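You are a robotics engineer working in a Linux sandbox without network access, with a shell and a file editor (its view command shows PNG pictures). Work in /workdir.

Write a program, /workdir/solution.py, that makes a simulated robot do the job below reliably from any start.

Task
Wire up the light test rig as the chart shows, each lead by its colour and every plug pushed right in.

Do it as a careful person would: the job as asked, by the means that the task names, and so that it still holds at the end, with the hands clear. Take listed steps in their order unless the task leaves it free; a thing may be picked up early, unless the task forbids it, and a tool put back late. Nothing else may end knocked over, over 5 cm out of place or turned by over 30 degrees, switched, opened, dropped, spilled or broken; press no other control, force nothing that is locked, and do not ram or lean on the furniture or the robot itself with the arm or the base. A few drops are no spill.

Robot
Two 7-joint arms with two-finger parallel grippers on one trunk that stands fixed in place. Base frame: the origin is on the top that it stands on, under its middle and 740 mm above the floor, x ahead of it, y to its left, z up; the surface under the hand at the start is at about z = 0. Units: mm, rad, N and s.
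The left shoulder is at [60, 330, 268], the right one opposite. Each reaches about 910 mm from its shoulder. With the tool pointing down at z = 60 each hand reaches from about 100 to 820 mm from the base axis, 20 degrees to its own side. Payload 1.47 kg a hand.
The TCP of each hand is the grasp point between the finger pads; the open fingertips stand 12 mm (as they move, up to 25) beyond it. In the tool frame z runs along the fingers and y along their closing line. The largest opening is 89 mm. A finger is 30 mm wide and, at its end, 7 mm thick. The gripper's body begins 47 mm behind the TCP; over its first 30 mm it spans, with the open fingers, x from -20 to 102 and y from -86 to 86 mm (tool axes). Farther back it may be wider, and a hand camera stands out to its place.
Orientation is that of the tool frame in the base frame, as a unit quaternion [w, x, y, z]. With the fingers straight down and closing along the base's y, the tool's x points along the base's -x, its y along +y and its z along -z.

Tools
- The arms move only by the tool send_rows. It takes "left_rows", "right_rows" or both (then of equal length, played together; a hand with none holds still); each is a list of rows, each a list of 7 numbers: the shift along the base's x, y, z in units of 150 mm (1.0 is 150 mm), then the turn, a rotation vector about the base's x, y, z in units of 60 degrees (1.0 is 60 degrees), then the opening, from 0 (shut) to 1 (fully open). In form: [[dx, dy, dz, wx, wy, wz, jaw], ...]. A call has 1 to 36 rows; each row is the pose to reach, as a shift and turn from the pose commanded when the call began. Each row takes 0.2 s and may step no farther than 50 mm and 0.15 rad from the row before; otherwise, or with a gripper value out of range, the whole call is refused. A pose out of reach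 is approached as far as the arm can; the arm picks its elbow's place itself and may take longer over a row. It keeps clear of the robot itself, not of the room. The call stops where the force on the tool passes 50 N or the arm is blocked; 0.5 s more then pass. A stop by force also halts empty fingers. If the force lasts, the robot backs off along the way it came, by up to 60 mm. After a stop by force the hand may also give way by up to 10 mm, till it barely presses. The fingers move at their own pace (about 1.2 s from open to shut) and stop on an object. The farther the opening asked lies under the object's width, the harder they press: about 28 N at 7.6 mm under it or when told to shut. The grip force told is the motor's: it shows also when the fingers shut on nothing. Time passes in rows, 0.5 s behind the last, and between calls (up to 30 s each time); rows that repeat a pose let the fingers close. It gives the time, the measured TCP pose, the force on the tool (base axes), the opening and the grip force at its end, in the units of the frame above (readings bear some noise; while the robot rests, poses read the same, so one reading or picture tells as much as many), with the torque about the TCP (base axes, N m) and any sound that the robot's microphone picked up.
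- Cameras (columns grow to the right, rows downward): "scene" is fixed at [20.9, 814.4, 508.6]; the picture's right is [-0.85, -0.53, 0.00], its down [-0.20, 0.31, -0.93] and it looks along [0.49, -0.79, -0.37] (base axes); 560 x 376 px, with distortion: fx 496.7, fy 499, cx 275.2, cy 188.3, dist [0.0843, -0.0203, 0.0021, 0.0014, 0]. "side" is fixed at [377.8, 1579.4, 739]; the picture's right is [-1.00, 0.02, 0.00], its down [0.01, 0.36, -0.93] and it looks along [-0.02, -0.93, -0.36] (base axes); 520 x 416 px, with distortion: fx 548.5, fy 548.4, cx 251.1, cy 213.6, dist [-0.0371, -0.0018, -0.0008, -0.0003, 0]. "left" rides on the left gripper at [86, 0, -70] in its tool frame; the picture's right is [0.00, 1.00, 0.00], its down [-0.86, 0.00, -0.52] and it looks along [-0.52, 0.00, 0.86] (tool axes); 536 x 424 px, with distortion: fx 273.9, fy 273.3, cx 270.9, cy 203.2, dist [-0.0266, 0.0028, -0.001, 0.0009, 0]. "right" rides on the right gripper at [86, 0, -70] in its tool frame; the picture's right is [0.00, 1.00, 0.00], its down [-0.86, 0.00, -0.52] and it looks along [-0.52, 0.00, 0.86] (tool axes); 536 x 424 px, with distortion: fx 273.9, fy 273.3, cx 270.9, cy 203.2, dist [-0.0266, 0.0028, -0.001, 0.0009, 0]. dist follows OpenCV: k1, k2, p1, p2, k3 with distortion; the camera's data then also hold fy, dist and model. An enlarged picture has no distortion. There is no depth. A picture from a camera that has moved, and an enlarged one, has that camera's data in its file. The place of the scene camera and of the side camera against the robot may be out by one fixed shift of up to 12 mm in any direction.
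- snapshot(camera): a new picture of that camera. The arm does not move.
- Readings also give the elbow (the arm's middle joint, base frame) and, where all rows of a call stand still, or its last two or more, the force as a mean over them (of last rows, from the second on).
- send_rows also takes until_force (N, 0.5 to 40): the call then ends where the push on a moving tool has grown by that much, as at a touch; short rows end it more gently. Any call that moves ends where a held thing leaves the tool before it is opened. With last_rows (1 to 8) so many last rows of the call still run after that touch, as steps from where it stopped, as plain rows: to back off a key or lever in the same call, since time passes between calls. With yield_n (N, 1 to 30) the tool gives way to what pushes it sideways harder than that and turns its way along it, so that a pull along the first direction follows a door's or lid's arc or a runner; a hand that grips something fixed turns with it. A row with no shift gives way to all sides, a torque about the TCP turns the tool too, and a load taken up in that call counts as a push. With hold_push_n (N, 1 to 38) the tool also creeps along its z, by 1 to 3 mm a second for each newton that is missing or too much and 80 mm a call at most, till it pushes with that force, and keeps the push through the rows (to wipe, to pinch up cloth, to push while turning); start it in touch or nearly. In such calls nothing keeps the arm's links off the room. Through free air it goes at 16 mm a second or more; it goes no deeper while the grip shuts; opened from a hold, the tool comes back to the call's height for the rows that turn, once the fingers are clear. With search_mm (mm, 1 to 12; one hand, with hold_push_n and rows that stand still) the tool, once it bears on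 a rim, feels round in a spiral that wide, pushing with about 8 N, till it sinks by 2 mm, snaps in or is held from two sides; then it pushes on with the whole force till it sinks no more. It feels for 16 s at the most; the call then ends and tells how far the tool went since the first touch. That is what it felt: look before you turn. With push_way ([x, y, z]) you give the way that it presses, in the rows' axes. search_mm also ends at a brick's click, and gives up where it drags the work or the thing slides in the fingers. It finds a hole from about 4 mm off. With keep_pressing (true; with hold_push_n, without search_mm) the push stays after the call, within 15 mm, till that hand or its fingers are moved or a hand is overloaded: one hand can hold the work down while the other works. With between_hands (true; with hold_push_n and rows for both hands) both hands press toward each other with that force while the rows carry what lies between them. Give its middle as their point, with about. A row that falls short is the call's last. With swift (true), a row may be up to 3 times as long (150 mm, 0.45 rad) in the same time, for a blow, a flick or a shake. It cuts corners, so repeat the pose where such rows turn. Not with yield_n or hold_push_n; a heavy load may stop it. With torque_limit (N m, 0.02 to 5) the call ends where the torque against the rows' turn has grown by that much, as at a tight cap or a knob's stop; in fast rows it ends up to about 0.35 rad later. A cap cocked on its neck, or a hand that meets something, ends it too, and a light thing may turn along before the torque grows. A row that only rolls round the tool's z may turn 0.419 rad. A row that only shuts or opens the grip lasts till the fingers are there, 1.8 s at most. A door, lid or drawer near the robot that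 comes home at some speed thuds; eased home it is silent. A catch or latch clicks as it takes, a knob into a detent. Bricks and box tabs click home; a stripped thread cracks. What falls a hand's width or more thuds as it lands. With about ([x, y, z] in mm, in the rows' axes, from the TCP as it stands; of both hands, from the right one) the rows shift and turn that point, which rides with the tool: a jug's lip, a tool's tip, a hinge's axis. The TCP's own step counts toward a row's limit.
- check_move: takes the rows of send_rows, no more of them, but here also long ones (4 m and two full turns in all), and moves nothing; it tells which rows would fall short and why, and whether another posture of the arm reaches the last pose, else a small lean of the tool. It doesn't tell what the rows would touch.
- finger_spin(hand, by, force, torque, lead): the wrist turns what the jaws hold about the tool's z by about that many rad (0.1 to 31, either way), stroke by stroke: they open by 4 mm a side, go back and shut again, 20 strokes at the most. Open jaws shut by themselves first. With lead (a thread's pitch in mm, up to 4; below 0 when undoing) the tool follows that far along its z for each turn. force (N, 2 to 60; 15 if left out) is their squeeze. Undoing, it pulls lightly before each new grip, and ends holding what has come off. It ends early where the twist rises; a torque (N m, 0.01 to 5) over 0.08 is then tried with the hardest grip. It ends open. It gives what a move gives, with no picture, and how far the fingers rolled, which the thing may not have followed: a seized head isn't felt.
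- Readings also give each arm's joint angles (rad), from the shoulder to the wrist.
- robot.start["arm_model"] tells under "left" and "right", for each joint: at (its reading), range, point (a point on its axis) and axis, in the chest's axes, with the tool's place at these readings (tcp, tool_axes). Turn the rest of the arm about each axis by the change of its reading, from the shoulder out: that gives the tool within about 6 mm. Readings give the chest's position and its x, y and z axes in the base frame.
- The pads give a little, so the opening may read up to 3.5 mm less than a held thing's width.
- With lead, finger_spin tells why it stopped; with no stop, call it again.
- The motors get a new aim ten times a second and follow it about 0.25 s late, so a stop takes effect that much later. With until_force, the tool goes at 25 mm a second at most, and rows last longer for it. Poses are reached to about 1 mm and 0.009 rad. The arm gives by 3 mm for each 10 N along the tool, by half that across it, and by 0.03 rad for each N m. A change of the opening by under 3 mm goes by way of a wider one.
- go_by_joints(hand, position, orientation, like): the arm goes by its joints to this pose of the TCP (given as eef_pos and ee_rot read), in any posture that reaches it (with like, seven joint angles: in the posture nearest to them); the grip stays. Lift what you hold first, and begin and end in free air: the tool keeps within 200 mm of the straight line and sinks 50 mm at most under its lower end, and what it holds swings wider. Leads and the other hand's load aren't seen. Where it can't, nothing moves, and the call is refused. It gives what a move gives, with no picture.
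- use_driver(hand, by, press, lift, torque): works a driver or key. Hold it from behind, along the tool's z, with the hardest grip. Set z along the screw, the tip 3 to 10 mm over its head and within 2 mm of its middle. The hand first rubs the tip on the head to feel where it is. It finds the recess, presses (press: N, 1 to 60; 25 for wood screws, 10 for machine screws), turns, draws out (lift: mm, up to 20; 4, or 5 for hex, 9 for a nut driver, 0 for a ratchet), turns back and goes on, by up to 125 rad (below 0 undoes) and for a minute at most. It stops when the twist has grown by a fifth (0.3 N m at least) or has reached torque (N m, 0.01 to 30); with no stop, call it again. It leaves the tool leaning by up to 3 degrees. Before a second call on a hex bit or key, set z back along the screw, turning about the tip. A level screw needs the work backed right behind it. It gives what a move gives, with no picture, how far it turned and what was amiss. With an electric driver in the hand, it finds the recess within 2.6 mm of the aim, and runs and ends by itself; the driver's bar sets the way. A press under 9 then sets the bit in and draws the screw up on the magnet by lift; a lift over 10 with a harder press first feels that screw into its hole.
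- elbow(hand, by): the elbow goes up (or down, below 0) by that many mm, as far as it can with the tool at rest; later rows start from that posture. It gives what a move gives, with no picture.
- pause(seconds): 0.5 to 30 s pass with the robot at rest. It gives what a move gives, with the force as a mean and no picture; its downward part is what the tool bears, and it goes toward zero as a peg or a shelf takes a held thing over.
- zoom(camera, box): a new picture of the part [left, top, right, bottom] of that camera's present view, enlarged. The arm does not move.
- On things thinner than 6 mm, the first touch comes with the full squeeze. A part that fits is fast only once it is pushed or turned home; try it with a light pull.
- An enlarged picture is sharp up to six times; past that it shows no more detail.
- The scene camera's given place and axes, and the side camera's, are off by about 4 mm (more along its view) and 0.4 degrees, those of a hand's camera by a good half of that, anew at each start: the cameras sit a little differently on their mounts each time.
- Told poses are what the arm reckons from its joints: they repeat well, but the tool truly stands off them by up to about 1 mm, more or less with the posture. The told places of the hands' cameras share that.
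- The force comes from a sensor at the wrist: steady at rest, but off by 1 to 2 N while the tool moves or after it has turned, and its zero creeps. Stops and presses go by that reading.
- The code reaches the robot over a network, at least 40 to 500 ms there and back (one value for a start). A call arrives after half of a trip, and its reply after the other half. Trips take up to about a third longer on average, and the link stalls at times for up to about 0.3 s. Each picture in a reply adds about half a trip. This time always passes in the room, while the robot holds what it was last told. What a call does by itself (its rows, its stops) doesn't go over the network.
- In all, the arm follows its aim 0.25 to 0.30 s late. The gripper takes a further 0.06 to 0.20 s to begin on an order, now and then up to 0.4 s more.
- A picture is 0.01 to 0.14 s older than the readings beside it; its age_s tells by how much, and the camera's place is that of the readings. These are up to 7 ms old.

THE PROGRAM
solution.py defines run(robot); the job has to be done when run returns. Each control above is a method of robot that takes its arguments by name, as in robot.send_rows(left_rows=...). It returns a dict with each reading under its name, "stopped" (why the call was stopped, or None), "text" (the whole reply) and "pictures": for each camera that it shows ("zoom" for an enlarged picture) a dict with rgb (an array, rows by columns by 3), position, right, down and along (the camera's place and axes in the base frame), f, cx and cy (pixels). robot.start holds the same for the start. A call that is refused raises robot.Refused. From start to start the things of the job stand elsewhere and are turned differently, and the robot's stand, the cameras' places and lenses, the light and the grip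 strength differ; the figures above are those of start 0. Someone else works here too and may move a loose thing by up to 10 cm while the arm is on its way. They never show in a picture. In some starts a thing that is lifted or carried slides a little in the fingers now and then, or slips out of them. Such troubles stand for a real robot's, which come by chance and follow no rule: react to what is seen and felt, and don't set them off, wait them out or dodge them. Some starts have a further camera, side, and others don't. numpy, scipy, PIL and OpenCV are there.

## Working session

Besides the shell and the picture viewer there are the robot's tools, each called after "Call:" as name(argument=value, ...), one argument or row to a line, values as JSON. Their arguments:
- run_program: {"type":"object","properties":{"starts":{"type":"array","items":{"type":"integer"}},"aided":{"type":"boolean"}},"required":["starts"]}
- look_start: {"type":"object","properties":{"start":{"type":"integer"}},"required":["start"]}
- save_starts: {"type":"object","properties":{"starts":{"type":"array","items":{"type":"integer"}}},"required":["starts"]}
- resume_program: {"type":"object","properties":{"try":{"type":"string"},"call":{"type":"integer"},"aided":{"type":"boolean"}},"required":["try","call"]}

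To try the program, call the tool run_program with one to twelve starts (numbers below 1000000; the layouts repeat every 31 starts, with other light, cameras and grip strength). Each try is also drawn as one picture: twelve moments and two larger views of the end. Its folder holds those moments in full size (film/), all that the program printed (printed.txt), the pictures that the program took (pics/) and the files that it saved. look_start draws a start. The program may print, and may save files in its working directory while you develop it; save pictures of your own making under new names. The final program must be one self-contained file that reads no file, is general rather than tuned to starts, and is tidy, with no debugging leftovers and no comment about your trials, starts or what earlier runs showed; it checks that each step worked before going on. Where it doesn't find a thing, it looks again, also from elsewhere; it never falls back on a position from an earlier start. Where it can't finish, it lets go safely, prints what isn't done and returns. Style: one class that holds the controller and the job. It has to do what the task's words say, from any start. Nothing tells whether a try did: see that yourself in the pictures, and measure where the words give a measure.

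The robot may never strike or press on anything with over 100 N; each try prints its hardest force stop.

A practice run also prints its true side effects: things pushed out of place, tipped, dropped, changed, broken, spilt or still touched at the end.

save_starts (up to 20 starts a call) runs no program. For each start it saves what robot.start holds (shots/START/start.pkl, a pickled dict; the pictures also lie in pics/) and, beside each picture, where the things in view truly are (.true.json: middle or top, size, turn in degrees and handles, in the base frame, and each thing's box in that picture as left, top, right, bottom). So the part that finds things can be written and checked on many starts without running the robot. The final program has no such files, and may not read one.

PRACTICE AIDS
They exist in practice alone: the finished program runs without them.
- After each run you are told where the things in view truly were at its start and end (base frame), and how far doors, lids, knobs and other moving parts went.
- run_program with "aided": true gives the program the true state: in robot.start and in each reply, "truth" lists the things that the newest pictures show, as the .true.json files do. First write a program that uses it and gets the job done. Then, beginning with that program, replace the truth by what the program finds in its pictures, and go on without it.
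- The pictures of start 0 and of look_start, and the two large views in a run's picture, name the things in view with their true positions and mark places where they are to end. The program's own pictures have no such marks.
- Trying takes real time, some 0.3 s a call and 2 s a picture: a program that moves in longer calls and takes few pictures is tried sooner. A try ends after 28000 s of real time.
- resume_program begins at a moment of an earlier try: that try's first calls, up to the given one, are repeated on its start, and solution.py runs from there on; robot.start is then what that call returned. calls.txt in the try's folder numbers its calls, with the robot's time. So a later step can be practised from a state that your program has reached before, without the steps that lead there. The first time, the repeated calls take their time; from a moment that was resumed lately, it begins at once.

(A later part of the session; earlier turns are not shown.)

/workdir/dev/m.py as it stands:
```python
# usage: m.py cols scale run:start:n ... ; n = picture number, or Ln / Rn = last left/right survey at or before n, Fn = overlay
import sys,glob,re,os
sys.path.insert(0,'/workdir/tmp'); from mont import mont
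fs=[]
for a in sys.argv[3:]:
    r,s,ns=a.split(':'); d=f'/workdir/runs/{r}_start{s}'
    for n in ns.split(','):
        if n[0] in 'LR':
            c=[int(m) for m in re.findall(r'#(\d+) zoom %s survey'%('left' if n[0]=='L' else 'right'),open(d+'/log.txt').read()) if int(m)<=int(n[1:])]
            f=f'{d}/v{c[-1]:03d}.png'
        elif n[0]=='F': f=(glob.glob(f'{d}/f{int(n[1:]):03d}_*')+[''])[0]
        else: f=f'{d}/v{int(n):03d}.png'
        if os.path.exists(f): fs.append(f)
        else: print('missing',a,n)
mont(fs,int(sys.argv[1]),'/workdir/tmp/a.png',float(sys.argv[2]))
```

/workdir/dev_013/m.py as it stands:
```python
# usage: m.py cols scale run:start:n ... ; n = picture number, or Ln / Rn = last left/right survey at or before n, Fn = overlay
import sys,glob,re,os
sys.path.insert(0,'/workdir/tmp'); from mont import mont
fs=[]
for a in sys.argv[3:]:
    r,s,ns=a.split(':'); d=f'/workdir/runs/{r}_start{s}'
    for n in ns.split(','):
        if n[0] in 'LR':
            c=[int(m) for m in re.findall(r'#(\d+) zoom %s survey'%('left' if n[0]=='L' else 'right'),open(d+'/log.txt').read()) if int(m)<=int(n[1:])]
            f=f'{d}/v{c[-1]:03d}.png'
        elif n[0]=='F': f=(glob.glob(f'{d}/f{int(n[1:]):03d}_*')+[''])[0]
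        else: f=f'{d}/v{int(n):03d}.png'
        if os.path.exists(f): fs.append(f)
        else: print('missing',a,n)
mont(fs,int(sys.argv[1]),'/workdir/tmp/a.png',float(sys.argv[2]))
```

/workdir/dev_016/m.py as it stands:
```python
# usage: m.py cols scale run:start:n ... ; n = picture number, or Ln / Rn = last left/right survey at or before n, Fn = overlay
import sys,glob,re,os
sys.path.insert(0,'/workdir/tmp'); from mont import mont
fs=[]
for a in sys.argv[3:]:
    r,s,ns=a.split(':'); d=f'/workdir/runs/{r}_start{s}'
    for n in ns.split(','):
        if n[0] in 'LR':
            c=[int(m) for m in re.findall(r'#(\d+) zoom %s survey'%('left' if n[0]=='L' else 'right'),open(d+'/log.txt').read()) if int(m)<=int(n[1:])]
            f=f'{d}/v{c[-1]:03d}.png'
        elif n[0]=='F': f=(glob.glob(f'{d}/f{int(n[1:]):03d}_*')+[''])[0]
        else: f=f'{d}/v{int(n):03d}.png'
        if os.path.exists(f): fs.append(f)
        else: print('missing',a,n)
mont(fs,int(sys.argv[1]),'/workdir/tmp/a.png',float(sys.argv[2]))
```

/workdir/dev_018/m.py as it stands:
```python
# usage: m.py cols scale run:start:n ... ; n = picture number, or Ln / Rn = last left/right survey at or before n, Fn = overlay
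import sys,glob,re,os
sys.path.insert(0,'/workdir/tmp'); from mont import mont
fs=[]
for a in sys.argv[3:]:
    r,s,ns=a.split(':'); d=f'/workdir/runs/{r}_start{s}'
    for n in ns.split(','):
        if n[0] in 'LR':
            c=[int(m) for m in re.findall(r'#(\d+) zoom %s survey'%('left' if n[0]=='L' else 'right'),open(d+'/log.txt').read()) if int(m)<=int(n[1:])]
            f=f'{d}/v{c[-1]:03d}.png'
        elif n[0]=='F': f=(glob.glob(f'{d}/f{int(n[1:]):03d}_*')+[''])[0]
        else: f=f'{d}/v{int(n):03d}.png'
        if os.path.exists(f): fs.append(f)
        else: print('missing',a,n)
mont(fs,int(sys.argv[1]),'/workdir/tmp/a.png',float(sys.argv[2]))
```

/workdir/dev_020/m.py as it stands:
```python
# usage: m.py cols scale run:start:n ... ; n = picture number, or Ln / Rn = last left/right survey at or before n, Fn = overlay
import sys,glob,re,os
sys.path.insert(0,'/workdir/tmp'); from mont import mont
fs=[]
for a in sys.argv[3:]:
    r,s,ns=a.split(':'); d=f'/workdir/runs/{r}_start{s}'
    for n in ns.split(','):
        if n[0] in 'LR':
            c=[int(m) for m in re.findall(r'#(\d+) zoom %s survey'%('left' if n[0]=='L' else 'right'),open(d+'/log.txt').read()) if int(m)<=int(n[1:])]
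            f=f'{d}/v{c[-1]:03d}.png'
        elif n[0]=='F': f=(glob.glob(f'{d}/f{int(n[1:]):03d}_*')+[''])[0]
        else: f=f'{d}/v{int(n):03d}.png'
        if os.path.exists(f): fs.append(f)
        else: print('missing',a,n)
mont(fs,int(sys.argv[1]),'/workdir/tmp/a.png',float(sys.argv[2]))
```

Call:
run_program(
  starts=[31,35,46,63,64,67,71,72,77,99,69,62],
)

```text
start 31: the program ran to its end; ended at 512 s after 245 calls; force stops 0; side effects: none; picture: runs/023_start31/film.png
truly, at the start (base frame, mm): red lead middle [250.0, -282.0, 3.0]; red plug middle [225.0, -178.0, 7.0], turned 2.0 degrees; red plug middle [265.0, -175.0, 7.0], turned 3.0 degrees; yellow lead middle [316.0, 85.0, 3.0]; yellow plug middle [315.0, -22.0, 7.0], turned 10.0 degrees; yellow plug middle [354.0, -15.0, 7.0], turned -160.0 degrees; blue lead middle [378.0, -256.0, 3.0]; blue plug middle [363.0, -148.0, 7.0], turned 179.0 degrees; blue plug middle [403.0, -150.0, 7.0], turned -3.0 degrees; black lead middle [188.0, 113.0, 2.0]; black plug middle [229.0, -50.0, 7.0], turned 21.0 degrees; black plug middle [266.0, -36.0, 7.0], turned 21.0 degrees; cartridge fuse middle [373.0, 454.0, 19.0], turned -90.0 degrees; cartridge fuse middle [328.0, 454.0, 19.0], turned -90.0 degrees; red link plug middle [275.0, 458.0, 26.0], turned -90.0 degrees; red link plug middle [225.0, 458.0, 26.0], turned -90.0 degrees
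truly, at the end (base frame, mm): red lead middle [343.0, 236.0, 23.0]; red plug middle [441.0, 310.0, 42.0], turned -89.0 degrees; red plug middle [441.0, 160.0, 42.0], turned 92.0 degrees; yellow lead middle [363.0, 34.0, 72.0]; yellow plug middle [441.0, -60.0, 42.0], turned -69.0 degrees; yellow plug middle [440.0, 100.0, 43.0], turned 76.0 degrees; blue lead middle [349.0, -236.0, 22.0]; blue plug middle [443.0, -290.0, 42.0], turned 87.0 degrees; blue plug middle [443.0, -180.0, 42.0], turned 92.0 degrees; black lead middle [316.0, -156.0, 17.0]; black plug middle [443.0, -350.0, 42.0], turned 91.0 degrees; black plug middle [443.0, 40.0, 42.0], turned 79.0 degrees

start 35: the program ran to its end; ended at 532 s after 254 calls; force stops 0; side effects: none; picture: runs/023_start35/film.png
truly, at the start (base frame, mm): red lead middle [354.0, -122.0, 3.0]; red plug middle [336.0, -36.0, 7.0], turned -149.0 degrees; red plug middle [370.0, -16.0, 7.0], turned 31.0 degrees; yellow lead middle [377.0, 187.0, 3.0]; yellow plug middle [312.0, 102.0, 7.0], turned -27.0 degrees; yellow plug middle [347.0, 84.0, 7.0], turned 163.0 degrees; blue lead middle [417.0, -208.0, 3.0]; blue plug middle [378.0, -113.0, 7.0], turned -156.0 degrees; blue plug middle [414.0, -97.0, 7.0], turned 24.0 degrees; black lead middle [207.0, 115.0, 2.0]; black plug middle [246.0, -49.0, 7.0], turned 20.0 degrees; black plug middle [283.0, -36.0, 7.0], turned 20.0 degrees; cartridge fuse middle [374.0, 454.0, 19.0], turned -90.0 degrees; cartridge fuse middle [329.0, 454.0, 19.0], turned -90.0 degrees; red link plug middle [275.0, 458.0, 26.0], turned -90.0 degrees; red link plug middle [225.0, 458.0, 26.0], turned -90.0 degrees
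truly, at the end (base frame, mm): red lead middle [349.0, 252.0, 24.0]; red plug middle [441.0, 310.0, 43.0], turned 105.0 degrees; red plug middle [441.0, 160.0, 42.0], turned 92.0 degrees; yellow lead middle [345.0, 23.0, 22.0]; yellow plug middle [441.0, -60.0, 42.0], turned -89.0 degrees; yellow plug middle [441.0, 100.0, 42.0], turned 6.0 degrees; blue lead middle [351.0, -240.0, 21.0]; blue plug middle [443.0, -290.0, 42.0], turned -90.0 degrees; blue plug middle [443.0, -180.0, 42.0], turned -113.0 degrees; black lead middle [316.0, -156.0, 18.0]; black plug middle [443.0, -350.0, 42.0], turned 92.0 degrees; black plug middle [443.0, 40.0, 42.0], turned 84.0 degrees

start 46: the program ran to its end; ended at 492 s after 248 calls; force stops 0; side effects: none; picture: runs/023_start46/film.png
truly, at the start (base frame, mm): red lead middle [100.0, -179.0, 3.0]; red plug middle [93.0, -73.0, 7.0], turned -8.0 degrees; red plug middle [133.0, -77.0, 7.0], turned -7.0 degrees; yellow lead middle [284.0, 110.0, 3.0]; yellow plug middle [255.0, 7.0, 7.0], turned -5.0 degrees; yellow plug middle [295.0, 4.0, 7.0], turned 177.0 degrees; blue lead middle [273.0, -281.0, 3.0]; blue plug middle [273.0, -172.0, 7.0], turned 171.0 degrees; blue plug middle [313.0, -179.0, 7.0], turned -11.0 degrees; black lead middle [206.0, 77.0, 2.0]; black plug middle [197.0, -60.0, 7.0], turned -39.0 degrees; black plug middle [229.0, -85.0, 7.0], turned -39.0 degrees; cartridge fuse middle [274.0, 454.0, 19.0], turned -90.0 degrees
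truly, at the end (base frame, mm): red lead middle [243.0, 235.0, 24.0]; red plug middle [341.0, 310.0, 42.0], turned -90.0 degrees; red plug middle [340.0, 160.0, 43.0], turned 102.0 degrees; yellow lead middle [249.0, 19.0, 25.0]; yellow plug middle [341.0, 100.0, 42.0], turned 101.0 degrees; yellow plug middle [341.0, -60.0, 42.0], turned 91.0 degrees; blue lead middle [250.0, -236.0, 23.0]; blue plug middle [343.0, -290.0, 42.0], turned 102.0 degrees; blue plug middle [343.0, -180.0, 42.0], turned -93.0 degrees; black lead middle [220.0, -166.0, 16.0]; black plug middle [343.0, -350.0, 42.0], turned 86.0 degrees; black plug middle [343.0, 40.0, 42.0], turned 81.0 degrees

start 63: the program ran to its end; ended at 820 s after 427 calls; force stops 2, the hardest at 50 N; side effects: none; picture: runs/023_start63/film.png
truly, at the start (base frame, mm): red lead middle [191.0, -208.0, 3.0]; red plug middle [210.0, -102.0, 7.0], turned -22.0 degrees; red plug middle [248.0, -117.0, 7.0], turned -21.0 degrees; yellow lead middle [413.0, 216.0, 3.0]; yellow plug middle [359.0, 126.0, 7.0], turned -25.0 degrees; yellow plug middle [395.0, 109.0, 7.0], turned -24.0 degrees; blue lead middle [301.0, -199.0, 3.0]; blue plug middle [345.0, -99.0, 7.0], turned 147.0 degrees; blue plug middle [378.0, -122.0, 7.0], turned -35.0 degrees; black lead middle [275.0, 208.0, 2.0]; black plug middle [306.0, 42.0, 7.0], turned 17.0 degrees; black plug middle [344.0, 54.0, 7.0], turned 17.0 degrees; cartridge fuse middle [374.0, 454.0, 19.0], turned -90.0 degrees; cartridge fuse middle [329.0, 454.0, 19.0], turned -90.0 degrees
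truly, at the end (base frame, mm): red lead middle [344.0, 235.0, 21.0]; red plug middle [441.0, 310.0, 42.0], turned -89.0 degrees; red plug middle [441.0, 160.0, 42.0], turned 89.0 degrees; yellow lead middle [349.0, 17.0, 27.0]; yellow plug middle [441.0, -60.0, 42.0], turned 64.0 degrees; yellow plug middle [441.0, 100.0, 41.0], turned 97.0 degrees; blue lead middle [340.0, -235.0, 22.0]; blue plug middle [443.0, -180.0, 42.0], turned -90.0 degrees; blue plug middle [443.0, -290.0, 42.0], turned 85.0 degrees; black lead middle [319.0, -153.0, 26.0]; black plug middle [443.0, -350.0, 42.0], turned -90.0 degrees; black plug middle [443.0, 40.0, 42.0], turned -89.0 degrees
Setback: the fingers did not close on the black plug alone.
Setback: something is in the fingers' way beside the black plug.
Setback: something is in the fingers' way beside the black plug.
Setback: something is in the fingers' way beside the black lead.

start 64: the program ran to its end; ended at 2046 s after 1403 calls; force stops 0; side effects: none; picture: runs/023_start64/film.png
truly, at the start (base frame, mm): red lead middle [168.0, -135.0, 3.0]; red plug middle [134.0, -34.0, 7.0], turned -172.0 degrees; red plug middle [174.0, -28.0, 7.0], turned 8.0 degrees; yellow lead middle [353.0, 198.0, 3.0]; yellow plug middle [327.0, 94.0, 7.0], turned -4.0 degrees; yellow plug middle [367.0, 92.0, 7.0], turned -174.0 degrees; blue lead middle [351.0, -186.0, 3.0]; blue plug middle [369.0, -78.0, 7.0], turned 162.0 degrees; blue plug middle [406.0, -92.0, 7.0], turned -20.0 degrees; black lead middle [237.0, 49.0, 2.0]; black plug middle [212.0, -117.0, 7.0], turned -2.0 degrees; black plug middle [252.0, -119.0, 7.0], turned -2.0 degrees; cartridge fuse middle [373.0, 404.0, 19.0], turned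 -90.0 degrees; cartridge fuse middle [328.0, 404.0, 19.0], turned -90.0 degrees; red link plug middle [275.0, 408.0, 26.0], turned -90.0 degrees; red link plug middle [225.0, 408.0, 26.0], turned -90.0 degrees
truly, at the end (base frame, mm): red lead middle [168.0, -135.0, 3.0]; red plug middle [134.0, -34.0, 7.0], turned -172.0 degrees; red plug middle [174.0, -28.0, 7.0], turned 8.0 degrees; yellow lead middle [353.0, 198.0, 3.0]; yellow plug middle [327.0, 94.0, 7.0], turned -4.0 degrees; yellow plug middle [367.0, 92.0, 7.0], turned -174.0 degrees; blue lead middle [351.0, -186.0, 3.0]; blue plug middle [369.0, -78.0, 7.0], turned 162.0 degrees; blue plug middle [406.0, -92.0, 7.0], turned -20.0 degrees; black lead middle [237.0, 49.0, 2.0]; black plug middle [212.0, -117.0, 7.0], turned -2.0 degrees; black plug middle [252.0, -119.0, 7.0], turned -2.0 degrees
Setback: not all sockets were found.
Setback: not all sockets were found.
Setback: not all sockets were found.
Setback: not all sockets were found.
Setback: not all sockets were found.
Setback: not all sockets were found.
Setback: not all sockets were found.
Setback: not all sockets were found.
Setback: not all sockets were found.
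Setback: not all sockets were found.
Setback: not all sockets were found.
Setback: not all sockets were found.
Setback: not all sockets were found.
Setback: not all sockets were found.
Setback: not all sockets were found.
Setback: not all sockets were found.
Setback: not all sockets were found.
Setback: not all sockets were found.
Setback: not all sockets were found.
Setback: not all sockets were found.
Setback: not all sockets were found.
Setback: not all sockets were found.
Setback: not all sockets were found.
Setback: not all sockets were found.
Setback: not all sockets were found.
Setback: not all sockets were found.
Setback: not all sockets were found.
Setback: not all sockets were found.
Setback: not all sockets were found.
Setback: not all sockets were found.
Setback: not all sockets were found.
Setback: not all sockets were found.
Setback: not all sockets were found.
Setback: not all sockets were found.
Setback: not all sockets were found.
Setback: not all sockets were found.
Setback: not all sockets were found.
Setback: not all sockets were found.
Setback: not all sockets were found.
Setback: not all sockets were found.
Setback: not all sockets were found.
Setback: not all sockets were found.
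Setback: not all sockets were found.
Setback: not all sockets were found.
Setback: not all sockets were found.
Setback: not all sockets were found.
Setback: not all sockets were found.
Setback: not all sockets were found.
Setback: not all sockets were found.
Setback: not all sockets were found.
Not done: no lead is plugged in, as the sockets and the chart could not be made out.

start 67: the program ran to its end; ended at 444 s after 239 calls; force stops 0; side effects: none; picture: runs/023_start67/film.png
truly, at the start (base frame, mm): red lead middle [193.0, -145.0, 3.0]; red plug middle [137.0, -53.0, 7.0], turned 20.0 degrees; red plug middle [175.0, -39.0, 7.0], turned 21.0 degrees; yellow lead middle [282.0, 194.0, 3.0]; yellow plug middle [263.0, 89.0, 7.0], turned 0.0 degrees; yellow plug middle [303.0, 89.0, 7.0], turned -170.0 degrees; blue lead middle [307.0, -106.0, 3.0]; blue plug middle [255.0, -14.0, 7.0], turned -153.0 degrees; blue plug middle [291.0, 4.0, 7.0], turned 27.0 degrees; black lead middle [211.0, 283.0, 2.0]; black plug middle [124.0, 139.0, 7.0], turned -25.0 degrees; black plug middle [160.0, 123.0, 7.0], turned -25.0 degrees; cartridge fuse middle [273.0, 504.0, 19.0], turned -90.0 degrees; cartridge fuse middle [228.0, 504.0, 19.0], turned -90.0 degrees; red link plug middle [175.0, 508.0, 26.0], turned -90.0 degrees; cartridge fuse middle [273.0, 576.0, 19.0], turned -90.0 degrees
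truly, at the end (base frame, mm): red lead middle [243.0, 286.0, 23.0]; red plug middle [341.0, 360.0, 42.0], turned 72.0 degrees; red plug middle [341.0, 210.0, 42.0], turned 95.0 degrees; yellow lead middle [257.0, 55.0, 23.0]; yellow plug middle [341.0, 150.0, 42.0], turned 81.0 degrees; yellow plug middle [341.0, -10.0, 42.0], turned 86.0 degrees; blue lead middle [275.0, -191.0, 38.0]; blue plug middle [343.0, -130.0, 42.0], turned 91.0 degrees; blue plug middle [343.0, -240.0, 42.0], turned 89.0 degrees; black lead middle [216.0, -102.0, 16.0]; black plug middle [343.0, -300.0, 42.0], turned 91.0 degrees; black plug middle [343.0, 90.0, 42.0], turned 86.0 degrees

start 71: the program ran to its end; ended at 845 s after 456 calls; force stops 0; side effects: none; picture: runs/023_start71/film.png
truly, at the start (base frame, mm): red lead middle [222.0, -44.0, 3.0]; red plug middle [154.0, 39.0, 7.0], turned -151.0 degrees; red plug middle [189.0, 58.0, 7.0], turned 28.0 degrees; yellow lead middle [416.0, 122.0, 3.0]; yellow plug middle [380.0, 22.0, 7.0], turned -9.0 degrees; yellow plug middle [419.0, 15.0, 7.0], turned -179.0 degrees; blue lead middle [316.0, -143.0, 3.0]; blue plug middle [271.0, -44.0, 7.0], turned -165.0 degrees; blue plug middle [309.0, -34.0, 7.0], turned 13.0 degrees; black lead middle [338.0, 216.0, 2.0]; black plug middle [283.0, 57.0, 7.0], turned -12.0 degrees; black plug middle [322.0, 48.0, 7.0], turned -13.0 degrees
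truly, at the end (base frame, mm): red lead middle [343.0, 286.0, 23.0]; red plug middle [441.0, 360.0, 42.0], turned 101.0 degrees; red plug middle [441.0, 210.0, 42.0], turned 89.0 degrees; yellow lead middle [347.0, 74.0, 27.0]; yellow plug middle [441.0, 150.0, 42.0], turned -109.0 degrees; yellow plug middle [441.0, -10.0, 42.0], turned 95.0 degrees; blue lead middle [340.0, -186.0, 22.0]; blue plug middle [443.0, -130.0, 42.0], turned -90.0 degrees; blue plug middle [443.0, -240.0, 42.0], turned 89.0 degrees; black lead middle [366.0, -70.0, 23.0]; black plug middle [443.0, 90.0, 42.0], turned -88.0 degrees; black plug middle [443.0, -300.0, 42.0], turned 90.0 degrees

start 72: the program ran to its end; ended at 481 s after 252 calls; force stops 0; side effects: none; picture: runs/023_start72/film.png
truly, at the start (base frame, mm): red lead middle [247.0, -267.0, 3.0]; red plug middle [259.0, -160.0, 7.0], turned -18.0 degrees; red plug middle [297.0, -172.0, 7.0], turned -17.0 degrees; yellow lead middle [344.0, 78.0, 3.0]; yellow plug middle [374.0, -24.0, 7.0], turned 27.0 degrees; yellow plug middle [410.0, -6.0, 7.0], turned 24.0 degrees; blue lead middle [307.0, -155.0, 3.0]; blue plug middle [275.0, -56.0, 7.0], turned 148.0 degrees; blue plug middle [309.0, -77.0, 7.0], turned -31.0 degrees; black lead middle [286.0, 195.0, 2.0]; black plug middle [231.0, 35.0, 7.0], turned -12.0 degrees; black plug middle [270.0, 27.0, 7.0], turned -12.0 degrees
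truly, at the end (base frame, mm): red lead middle [343.0, 236.0, 23.0]; red plug middle [441.0, 310.0, 42.0], turned 83.0 degrees; red plug middle [441.0, 160.0, 42.0], turned 91.0 degrees; yellow lead middle [352.0, 18.0, 28.0]; yellow plug middle [441.0, 100.0, 42.0], turned -90.0 degrees; yellow plug middle [441.0, -60.0, 43.0], turned 89.0 degrees; blue lead middle [351.0, -263.0, 23.0]; blue plug middle [443.0, -180.0, 42.0], turned -125.0 degrees; blue plug middle [443.0, -290.0, 42.0], turned 66.0 degrees; black lead middle [316.0, -155.0, 17.0]; black plug middle [443.0, -350.0, 42.0], turned 98.0 degrees; black plug middle [443.0, 40.0, 42.0], turned -75.0 degrees

start 77: the program ran to its end; ended at 601 s after 301 calls; force stops 0; side effects: none; picture: runs/023_start77/film.png
truly, at the start (base frame, mm): red lead middle [100.0, -179.0, 3.0]; red plug middle [93.0, -73.0, 7.0], turned -8.0 degrees; red plug middle [133.0, -77.0, 7.0], turned -7.0 degrees; yellow lead middle [284.0, 110.0, 3.0]; yellow plug middle [255.0, 7.0, 7.0], turned -5.0 degrees; yellow plug middle [295.0, 4.0, 7.0], turned 177.0 degrees; blue lead middle [273.0, -281.0, 3.0]; blue plug middle [273.0, -172.0, 7.0], turned 171.0 degrees; blue plug middle [313.0, -179.0, 7.0], turned -11.0 degrees; black lead middle [206.0, 77.0, 2.0]; black plug middle [197.0, -60.0, 7.0], turned -39.0 degrees; black plug middle [229.0, -85.0, 7.0], turned -38.0 degrees
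truly, at the end (base frame, mm): red lead middle [246.0, 246.0, 22.0]; red plug middle [341.0, 310.0, 42.0], turned 91.0 degrees; red plug middle [341.0, 160.0, 42.0], turned 93.0 degrees; yellow lead middle [245.0, 21.0, 23.0]; yellow plug middle [341.0, -60.0, 43.0], turned -83.0 degrees; yellow plug middle [341.0, 100.0, 42.0], turned 88.0 degrees; blue lead middle [249.0, -236.0, 23.0]; blue plug middle [343.0, -290.0, 42.0], turned 89.0 degrees; blue plug middle [343.0, -180.0, 42.0], turned 99.0 degrees; black lead middle [218.0, -166.0, 18.0]; black plug middle [343.0, -350.0, 42.0], turned -89.0 degrees; black plug middle [343.0, 40.0, 42.0], turned 82.0 degrees
Setback: something is in the fingers' way beside the red plug.
Setback: something is in the fingers' way beside the red plug.
Setback: something is in the fingers' way beside the yellow plug.
Setback: something is in the fingers' way beside the yellow plug.
Setback: something is in the fingers' way beside the yellow plug.

start 99: the program ran to its end; ended at 570 s after 290 calls; force stops 0; side effects: none; picture: runs/023_start99/film.png
truly, at the start (base frame, mm): red lead middle [268.0, -383.0, 3.0]; red plug middle [248.0, -277.0, 7.0], turned -1.0 degrees; red plug middle [288.0, -278.0, 7.0], turned 0.0 degrees; yellow lead middle [339.0, 40.0, 3.0]; yellow plug middle [349.0, -67.0, 7.0], turned 16.0 degrees; yellow plug middle [387.0, -56.0, 7.0], turned -154.0 degrees; blue lead middle [387.0, -317.0, 3.0]; blue plug middle [355.0, -213.0, 7.0], turned -172.0 degrees; blue plug middle [395.0, -208.0, 7.0], turned 6.0 degrees; black lead middle [257.0, 59.0, 2.0]; black plug middle [227.0, -106.0, 7.0], turned -4.0 degrees; black plug middle [266.0, -109.0, 7.0],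 turned -4.0 degrees; cartridge fuse middle [374.0, 354.0, 19.0], turned -90.0 degrees; cartridge fuse middle [329.0, 354.0, 19.0], turned -90.0 degrees; red link plug middle [275.0, 358.0, 26.0], turned -90.0 degrees; cartridge fuse middle [373.0, 426.0, 19.0], turned -90.0 degrees
truly, at the end (base frame, mm): red lead middle [343.0, 136.0, 22.0]; red plug middle [441.0, 210.0, 42.0], turned 89.0 degrees; red plug middle [441.0, 60.0, 42.0], turned 84.0 degrees; yellow lead middle [346.0, -80.0, 20.0]; yellow plug middle [441.0, -160.0, 42.0], turned 95.0 degrees; yellow plug middle [441.0, 0.0, 42.0], turned 93.0 degrees; blue lead middle [347.0, -332.0, 27.0]; blue plug middle [443.0, -390.0, 42.0], turned 89.0 degrees; blue plug middle [443.0, -280.0, 42.0], turned 90.0 degrees; black lead middle [315.0, -259.0, 15.0]; black plug middle [443.0, -450.0, 42.0], turned 93.0 degrees; black plug middle [443.0, -60.0, 42.0], turned 94.0 degrees
Setback: something is in the fingers' way beside the red plug.

start 69: the program ran to its end; ended at 564 s after 261 calls; force stops 0; side effects: none; picture: runs/023_start69/film.png
truly, at the start (base frame, mm): red lead middle [181.0, -155.0, 3.0]; red plug middle [175.0, -48.0, 7.0], turned -8.0 degrees; red plug middle [215.0, -54.0, 7.0], turned -8.0 degrees; yellow lead middle [418.0, 285.0, 3.0]; yellow plug middle [382.0, 190.0, 7.0], turned -20.0 degrees; yellow plug middle [420.0, 176.0, 7.0], turned -10.0 degrees; blue lead middle [417.0, -199.0, 3.0]; blue plug middle [378.0, -100.0, 7.0], turned -163.0 degrees; blue plug middle [416.0, -88.0, 7.0], turned 17.0 degrees; black lead middle [310.0, 146.0, 2.0]; black plug middle [315.0, -22.0, 7.0], turned 9.0 degrees; black plug middle [354.0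, -16.0, 7.0], turned 8.0 degrees
truly, at the end (base frame, mm): red lead middle [343.0, 236.0, 23.0]; red plug middle [441.0, 310.0, 42.0], turned 84.0 degrees; red plug middle [441.0, 160.0, 42.0], turned 96.0 degrees; yellow lead middle [355.0, 33.0, 18.0]; yellow plug middle [441.0, -60.0, 42.0], turned 43.0 degrees; yellow plug middle [441.0, 100.0, 42.0], turned 91.0 degrees; blue lead middle [350.0, -238.0, 22.0]; blue plug middle [443.0, -290.0, 42.0], turned 90.0 degrees; blue plug middle [443.0, -180.0, 42.0], turned 91.0 degrees; black lead middle [373.0, -131.0, 23.0]; black plug middle [443.0, 40.0, 42.0], turned -89.0 degrees; black plug middle [443.0, -350.0, 42.0], turned 95.0 degrees

start 62: the program ran to its end; ended at 617 s after 299 calls; force stops 0; side effects: none; picture: runs/023_start62/film.png
truly, at the start (base frame, mm): red lead middle [250.0, -282.0, 3.0]; red plug middle [225.0, -178.0, 7.0], turned 2.0 degrees; red plug middle [265.0, -176.0, 7.0], turned 3.0 degrees; yellow lead middle [316.0, 85.0, 3.0]; yellow plug middle [315.0, -22.0, 7.0], turned 10.0 degrees; yellow plug middle [354.0, -15.0, 7.0], turned -160.0 degrees; blue lead middle [378.0, -256.0, 3.0]; blue plug middle [363.0, -148.0, 7.0], turned 179.0 degrees; blue plug middle [403.0, -150.0, 7.0], turned -3.0 degrees; black lead middle [188.0, 113.0, 2.0]; black plug middle [229.0, -51.0, 7.0], turned 21.0 degrees; black plug middle [266.0, -36.0, 7.0], turned 21.0 degrees
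truly, at the end (base frame, mm): red lead middle [345.0, 243.0, 24.0]; red plug middle [441.0, 310.0, 42.0], turned 89.0 degrees; red plug middle [441.0, 160.0, 43.0], turned 92.0 degrees; yellow lead middle [345.0, 20.0, 22.0]; yellow plug middle [441.0, -60.0, 42.0], turned -90.0 degrees; yellow plug middle [441.0, 100.0, 42.0], turned 83.0 degrees; blue lead middle [350.0, -237.0, 22.0]; blue plug middle [443.0, -290.0, 42.0], turned 88.0 degrees; blue plug middle [443.0, -180.0, 42.0], turned 89.0 degrees; black lead middle [315.0, -157.0, 18.0]; black plug middle [443.0, -350.0, 42.0], turned 93.0 degrees; black plug middle [443.0, 40.0, 42.0], turned 98.0 degrees
Setback: something is in the fingers' way beside the black plug.
```

```bash
cd /workdir; cp -r dev dev_023; sed -n 15,40p runs/023_start64/log.txt | cut -c1-200; python3 dev/m.py 3 1 023:64:15,16,19,21,23,25; grep -n -i -B6 -A6 'force' runs/023_start63/log.txt | grep -v '^--' | grep -i -B6 -A6 'passed\|stopped\|50' | cut -c1-260 | head -5; grep -n -i 'stop' runs/023_start63/log.txt | cut -c1-330
```

```text
#12 t=18.1 (21) right swing<calibrate n=0 [381.7 -252.6 586.6 -9.4 0.6 7.5] F[-0.10 -0.5 0.20] w88.8 q[0.10 -0.10 -0.00 0.9 0.20 2.2 -2.8] 
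#13 snapshot right snapshot<calibrate 
   * lens right 0.35 [1.6 0.6 1.9] 0.78
#14 t=20.1 (25) right swing<park<calibrate n=0 [287.9 -271.6 570.8 -8.2 -17.6 -0.2] F[0.00 0.00 0.00] w88.8 q[0.10 -0.10 -0.00 0.9 0.10 2.6 -2.8] 
#15 snapshot left snapshot<find_face 
#16 snapshot right snapshot<find_face 
   * face [454.0 4.0 0.00] 0.50 -634.27
#17 t=22.5 (30) left swing<find_sockets n=0 [348.9 140.8 548.7 0.6 0.00 0.3] F[0.00 0.4 0.20] w88.8 q[0.6 -0.10 0.00 1.1 -0.00 2.1 -2.6] 
#18 t=25.0 (32) left find_sockets n=8 [352.0 163.5 230.6 0.7 7.9 -0.05] F[0.00 0.20 0.3] w88.8 q[0.6 -0.6 0.00 2.5 -0.10 1.1 -2.5] 
#19 snapshot left snapshot<find_sockets 
#20 t=27.9 (36) left find_sockets n=8 [356.1 -187.3 230.3 0.7 8.0 0.07] F[0.00 0.20 0.3] w88.8 q[0.8 0.4 0.4 1.5 -0.3 1.2 -1.9] 
#21 snapshot left snapshot<find_sockets 
#22 t=30.4 (40) left find_sockets n=6 [353.6 63.7 230.3 0.7 8.1 -0.16] F[0.4 0.7 0.00] w88.8 q[0.6 -0.4 0.20 2.4 -0.00 1.0 -2.4] 
#23 snapshot left snapshot<find_sockets 
#24 t=32.5 (44) left find_sockets n=4 [354.6 -86.9 230.2 0.7 7.9 0.18] F[-0.20 0.3 -0.4] w88.8 q 
#25 snapshot left snapshot<find_sockets 
#26 t=35.5 (48) left find_sockets n=8 [351.0 223.5 229.8 0.6 8.0 -0.15] F[0.10 0.4 -0.5] w88.8 q[0.5 -0.7 -0.10 2.6 -0.10 1.1 -2.7] 
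#27 snapshot left snapshot<find_sockets 
#28 t=39.0 (53) left find_sockets n=11 [356.2 -236.5 230.0 0.7 8.0 0.07] F[0.10 0.20 -0.10] w88.8 q[0.9 0.6 0.4 1.2 -0.4 1.3 -1.8] 
#29 snapshot left snapshot<find_sockets 
   * SETBACK not all sockets were found
#30 t=43.2 (58) left park<let_go n=14 [203.8 16.0 548.0 0.6 0.2 -0.12] F[0.4 0.20 -0.3] w88.8 q[0.8 -0.10 0.3 1.1 0.00 2.1 -2.0] 
#31 t=45.2 (60) left swing<park<let_go n=0 [288.4 271.6 571.6 8.5 -18.0 -0.05] F[-0.10 -0.3 0.3] w88.8 q[0.4 -0.10 -0.20 0.9 0.10 2.6 -2.7] 
#32 t=47.0 (62) left swing<calibrate n=0 [464.7 239.6 633.2 8.2 19.1 -14.4] F[0.20 1.3 -0.4] w88.8 q[0.3 -0.10 -0.20 0.9 0.10 1.9 -2.7] 
#33 snapshot left snapshot<calibrate 
   * lens left 0.70 [-3.1 0.6 2.6] 0.76
321-#237 zoom right see_hold<check_hold 
322-   * hold [-7.0 0.00 -0.3] [1.4 0.03 0.5 1.5] 0.59
323-#238 zoom right see_socket<insert 
324-   * socket 10 [453.1 -350.3 42.0] [450.0 -348.9 44.7] 0.66
325-#239 t=453.7 (727) right insert n=3 [408.7 -350.1 56.1 -0.01 7.5 -0.2] F[-0.20 -0.10 -0.10] w13.6 q 
56:#41 t=62.3 (98) left insert n=8 [432.3 -289.6 43.2 -0.6 4.0 2.5] F[-1.3 0.7 0.20] w13.9 q[1.0 1.3 0.20 0.4 -0.3 1.4 -2.0] ['heard: snap', 'stopped in row 8 (left hand): it sank and bears again, or is held from two sides; the commanded pose is now th']
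81:#58 t=92.1 (150) left insert n=8 [433.0 -180.1 42.4 -0.08 3.8 1.0] F[-1.2 0.3 -0.20] w13.6 q[0.8 0.7 0.20 1.5 -0.20 0.9 -2.0] ['heard: snap', 'stopped in row 8 (left hand): it sank and bears again, or is held from two sides; the commanded pose is now th']
111:#79 t=142.4 (231) right insert n=8 [434.0 -60.2 43.2 0.3 3.7 -0.5] F[-1.6 -1.1 -0.10] w13.9 q[0.9 0.20 -0.20 2.3 0.00 0.6 -2.5] ['heard: snap', 'stopped in row 8 (right hand): it sank and bears again, or is held from two sides; the commanded pose is now t']
141:#101 t=180.1 (290) left insert n=8 [433.1 100.2 43.4 -0.5 3.7 0.01] F[-0.9 -0.6 0.8] w13.6 q[0.9 0.20 -0.3 2.4 0.00 0.5 -2.6] ['heard: snap', 'stopped in row 8 (left hand): it sank and bears again, or is held from two sides; the commanded pose is now th']
168:#120 t=217.2 (353) left insert n=8 [432.4 310.0 42.4 -0.4 3.8 6.2] F[-0.8 -0.20 0.20] w13.6 q[0.6 -0.00 -0.5 2.6 -0.3 0.5 -2.8] ['heard: snap', 'stopped in row 8 (left hand): it sank and bears again, or is held from two sides; the commanded pose is now th']
193:#139 t=260.8 (427) left insert n=8 [432.3 309.8 40.4 0.01 3.9 0.2] F[-1.2 0.3 0.20] w13.6 q[-1.4 -0.3 1.5 2.6 0.6 0.5 2.8] ['heard: snap', 'stopped in row 8 (left hand): it sank and bears again, or is held from two sides; the commanded pose is now th']
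220:#158 t=303.1 (497) right insert n=8 [435.1 159.7 42.8 0.4 5.6 0.4] F[1.0 1.4 -1.8] w13.6 q[0.7 0.7 0.20 1.7 -0.3 0.8 -2.0] ['heard: snap', 'stopped in row 8 (right hand): it sank and bears again, or is held from two sides; the commanded pose is now t']
290:#212 t=404.7 (656) right insert n=8 [434.3 -350.0 41.5 -0.3 8.3 -6.2] F[-1.6 -0.10 -0.10] w13.6 q[0.7 -0.10 -0.8 2.7 -0.4 0.4 -2.8] ['heard: snap', 'stopped in row 8 (right hand): it sank and bears again, or is held from two sides; the commanded pose is now t']
327:#241 t=461.0 (745) right insert n=8 [437.1 -350.2 39.9 0.01 -1.3 -0.7] F[-4.9 -0.10 -0.20] w13.3 q[-1.9 -0.10 1.8 2.6 0.20 0.6 2.9] ['heard: snap', 'stops so far: 1, the hardest at 50 N', 'stopped in row 8 (right hand): the force on the tool passed its limit at 50 N (the readings are from after the']
393:#289 t=556.1 (872) right insert n=8 [436.3 -350.1 40.0 0.12 -3.1 -0.11] F[-4.4 0.6 -2.6] w13.3 q[-1.9 -0.20 1.9 2.5 0.3 0.6 2.9] ['heard: snap', 'stops so far: 2, the hardest at 50 N', 'stopped in row 8 (right hand): the force on the tool passed its limit at 50 N (the readings are from after the']
413:#306 t=602.1 (922) left lower_onto<pinch_cable n=5 [288.3 -7.2 9.3 62.1 0.04 -0.16] F[-0.10 -0.10 1.4] w14.5 q ['stopped in row 5 (left hand): the force on the tool changed by as much as was asked; the commanded pose now li']
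430:#320 t=625.8 (947) left lower_onto<pinch_cable n=5 [271.4 -48.0 5.5 68.7 0.06 0.09] F[0.10 -0.3 0.20] w14.5 q ['stopped in row 5 (left hand): the force on the tool changed by as much as was asked; the commanded pose now li']
461:#344 t=669.5 (1024) left insert n=8 [432.2 40.3 42.7 -0.3 4.5 0.7] F[-0.6 -0.5 0.5] w13.6 q[0.8 0.20 -0.10 2.3 -0.10 0.6 -2.4] ['heard: snap', 'stopped in row 8 (left hand): it sank and bears again, or is held from two sides; the commanded pose is now th']
473:#355 t=695.2 (1047) left press_home<press_all n=14 [432.8 309.9 40.8 -0.10 5.8 0.2] F[0.00 1.3 0.3] w13.6 q[-1.3 -0.20 1.4 2.7 0.4 0.4 2.9] ['stopped in row 5 (left hand): the force on the tool changed by as much as was asked; the commanded pose now li']
485:#366 t=719.0 (1069) left press_home<press_all n=14 [432.1 160.2 41.1 -0.00 5.7 0.00] F[-0.9 0.5 0.00] w13.6 q[0.4 0.10 0.00 2.6 -0.10 0.4 -2.6] ['stopped in row 7 (left hand): the force on the tool changed by as much as was asked; the commanded pose now li']
494:#374 t=730.0 (1081) left press_home<press_all n=14 [434.0 100.1 40.5 0.13 6.1 0.2] F[-0.5 1.0 -0.5] w13.6 q[0.5 0.10 0.10 2.4 -0.20 0.5 -2.4] ['stopped in row 8 (left hand): the force on the tool changed by as much as was asked; the commanded pose now li']
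503:#382 t=740.5 (1092) left press_home<press_all n=14 [433.1 40.0 40.7 0.01 5.8 0.2] F[-1.7 2.8 0.6] w13.6 q[0.5 0.20 0.10 2.3 -0.20 0.5 -2.3] ['stopped in row 7 (left hand): the force on the tool changed by as much as was asked; the commanded pose now li']
515:#393 t=759.7 (1110) right press_home<press_all n=14 [433.2 -60.3 41.2 0.2 5.5 -0.2] F[0.00 -0.10 0.20] w13.9 q[0.6 0.20 0.00 2.4 -0.10 0.5 -2.4] ['stopped in row 8 (right hand): the force on the tool changed by as much as was asked; the commanded pose now l']
524:#401 t=770.2 (1120) right press_home<press_all n=14 [432.2 -180.2 40.7 -0.11 6.1 0.01] F[-0.7 -0.8 0.00] w13.6 q[0.5 0.00 -0.10 2.6 -0.10 0.4 -2.7] ['stopped in row 7 (right hand): the force on the tool changed by as much as was asked; the commanded pose now l']
536:#412 t=794.3 (1141) right press_home<press_all n=14 [432.1 -290.1 40.7 -0.01 5.8 -0.11] F[0.20 -0.10 0.00] w13.9 q[-1.3 -0.3 1.5 2.7 0.6 0.5 2.8] ['stopped in row 5 (right hand): the force on the tool changed by as much as was asked; the commanded pose now l']
545:#420 t=804.5 (1151) right press_home<press_all n=14 [433.5 -350.4 41.5 0.01 6.1 0.11] F[-0.5 0.20 0.00] w13.6 q[-1.4 -0.20 1.4 2.7 0.5 0.4 2.7] ['stopped in row 5 (right hand): the force on the tool changed by as much as was asked; the commanded pose now l']
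```

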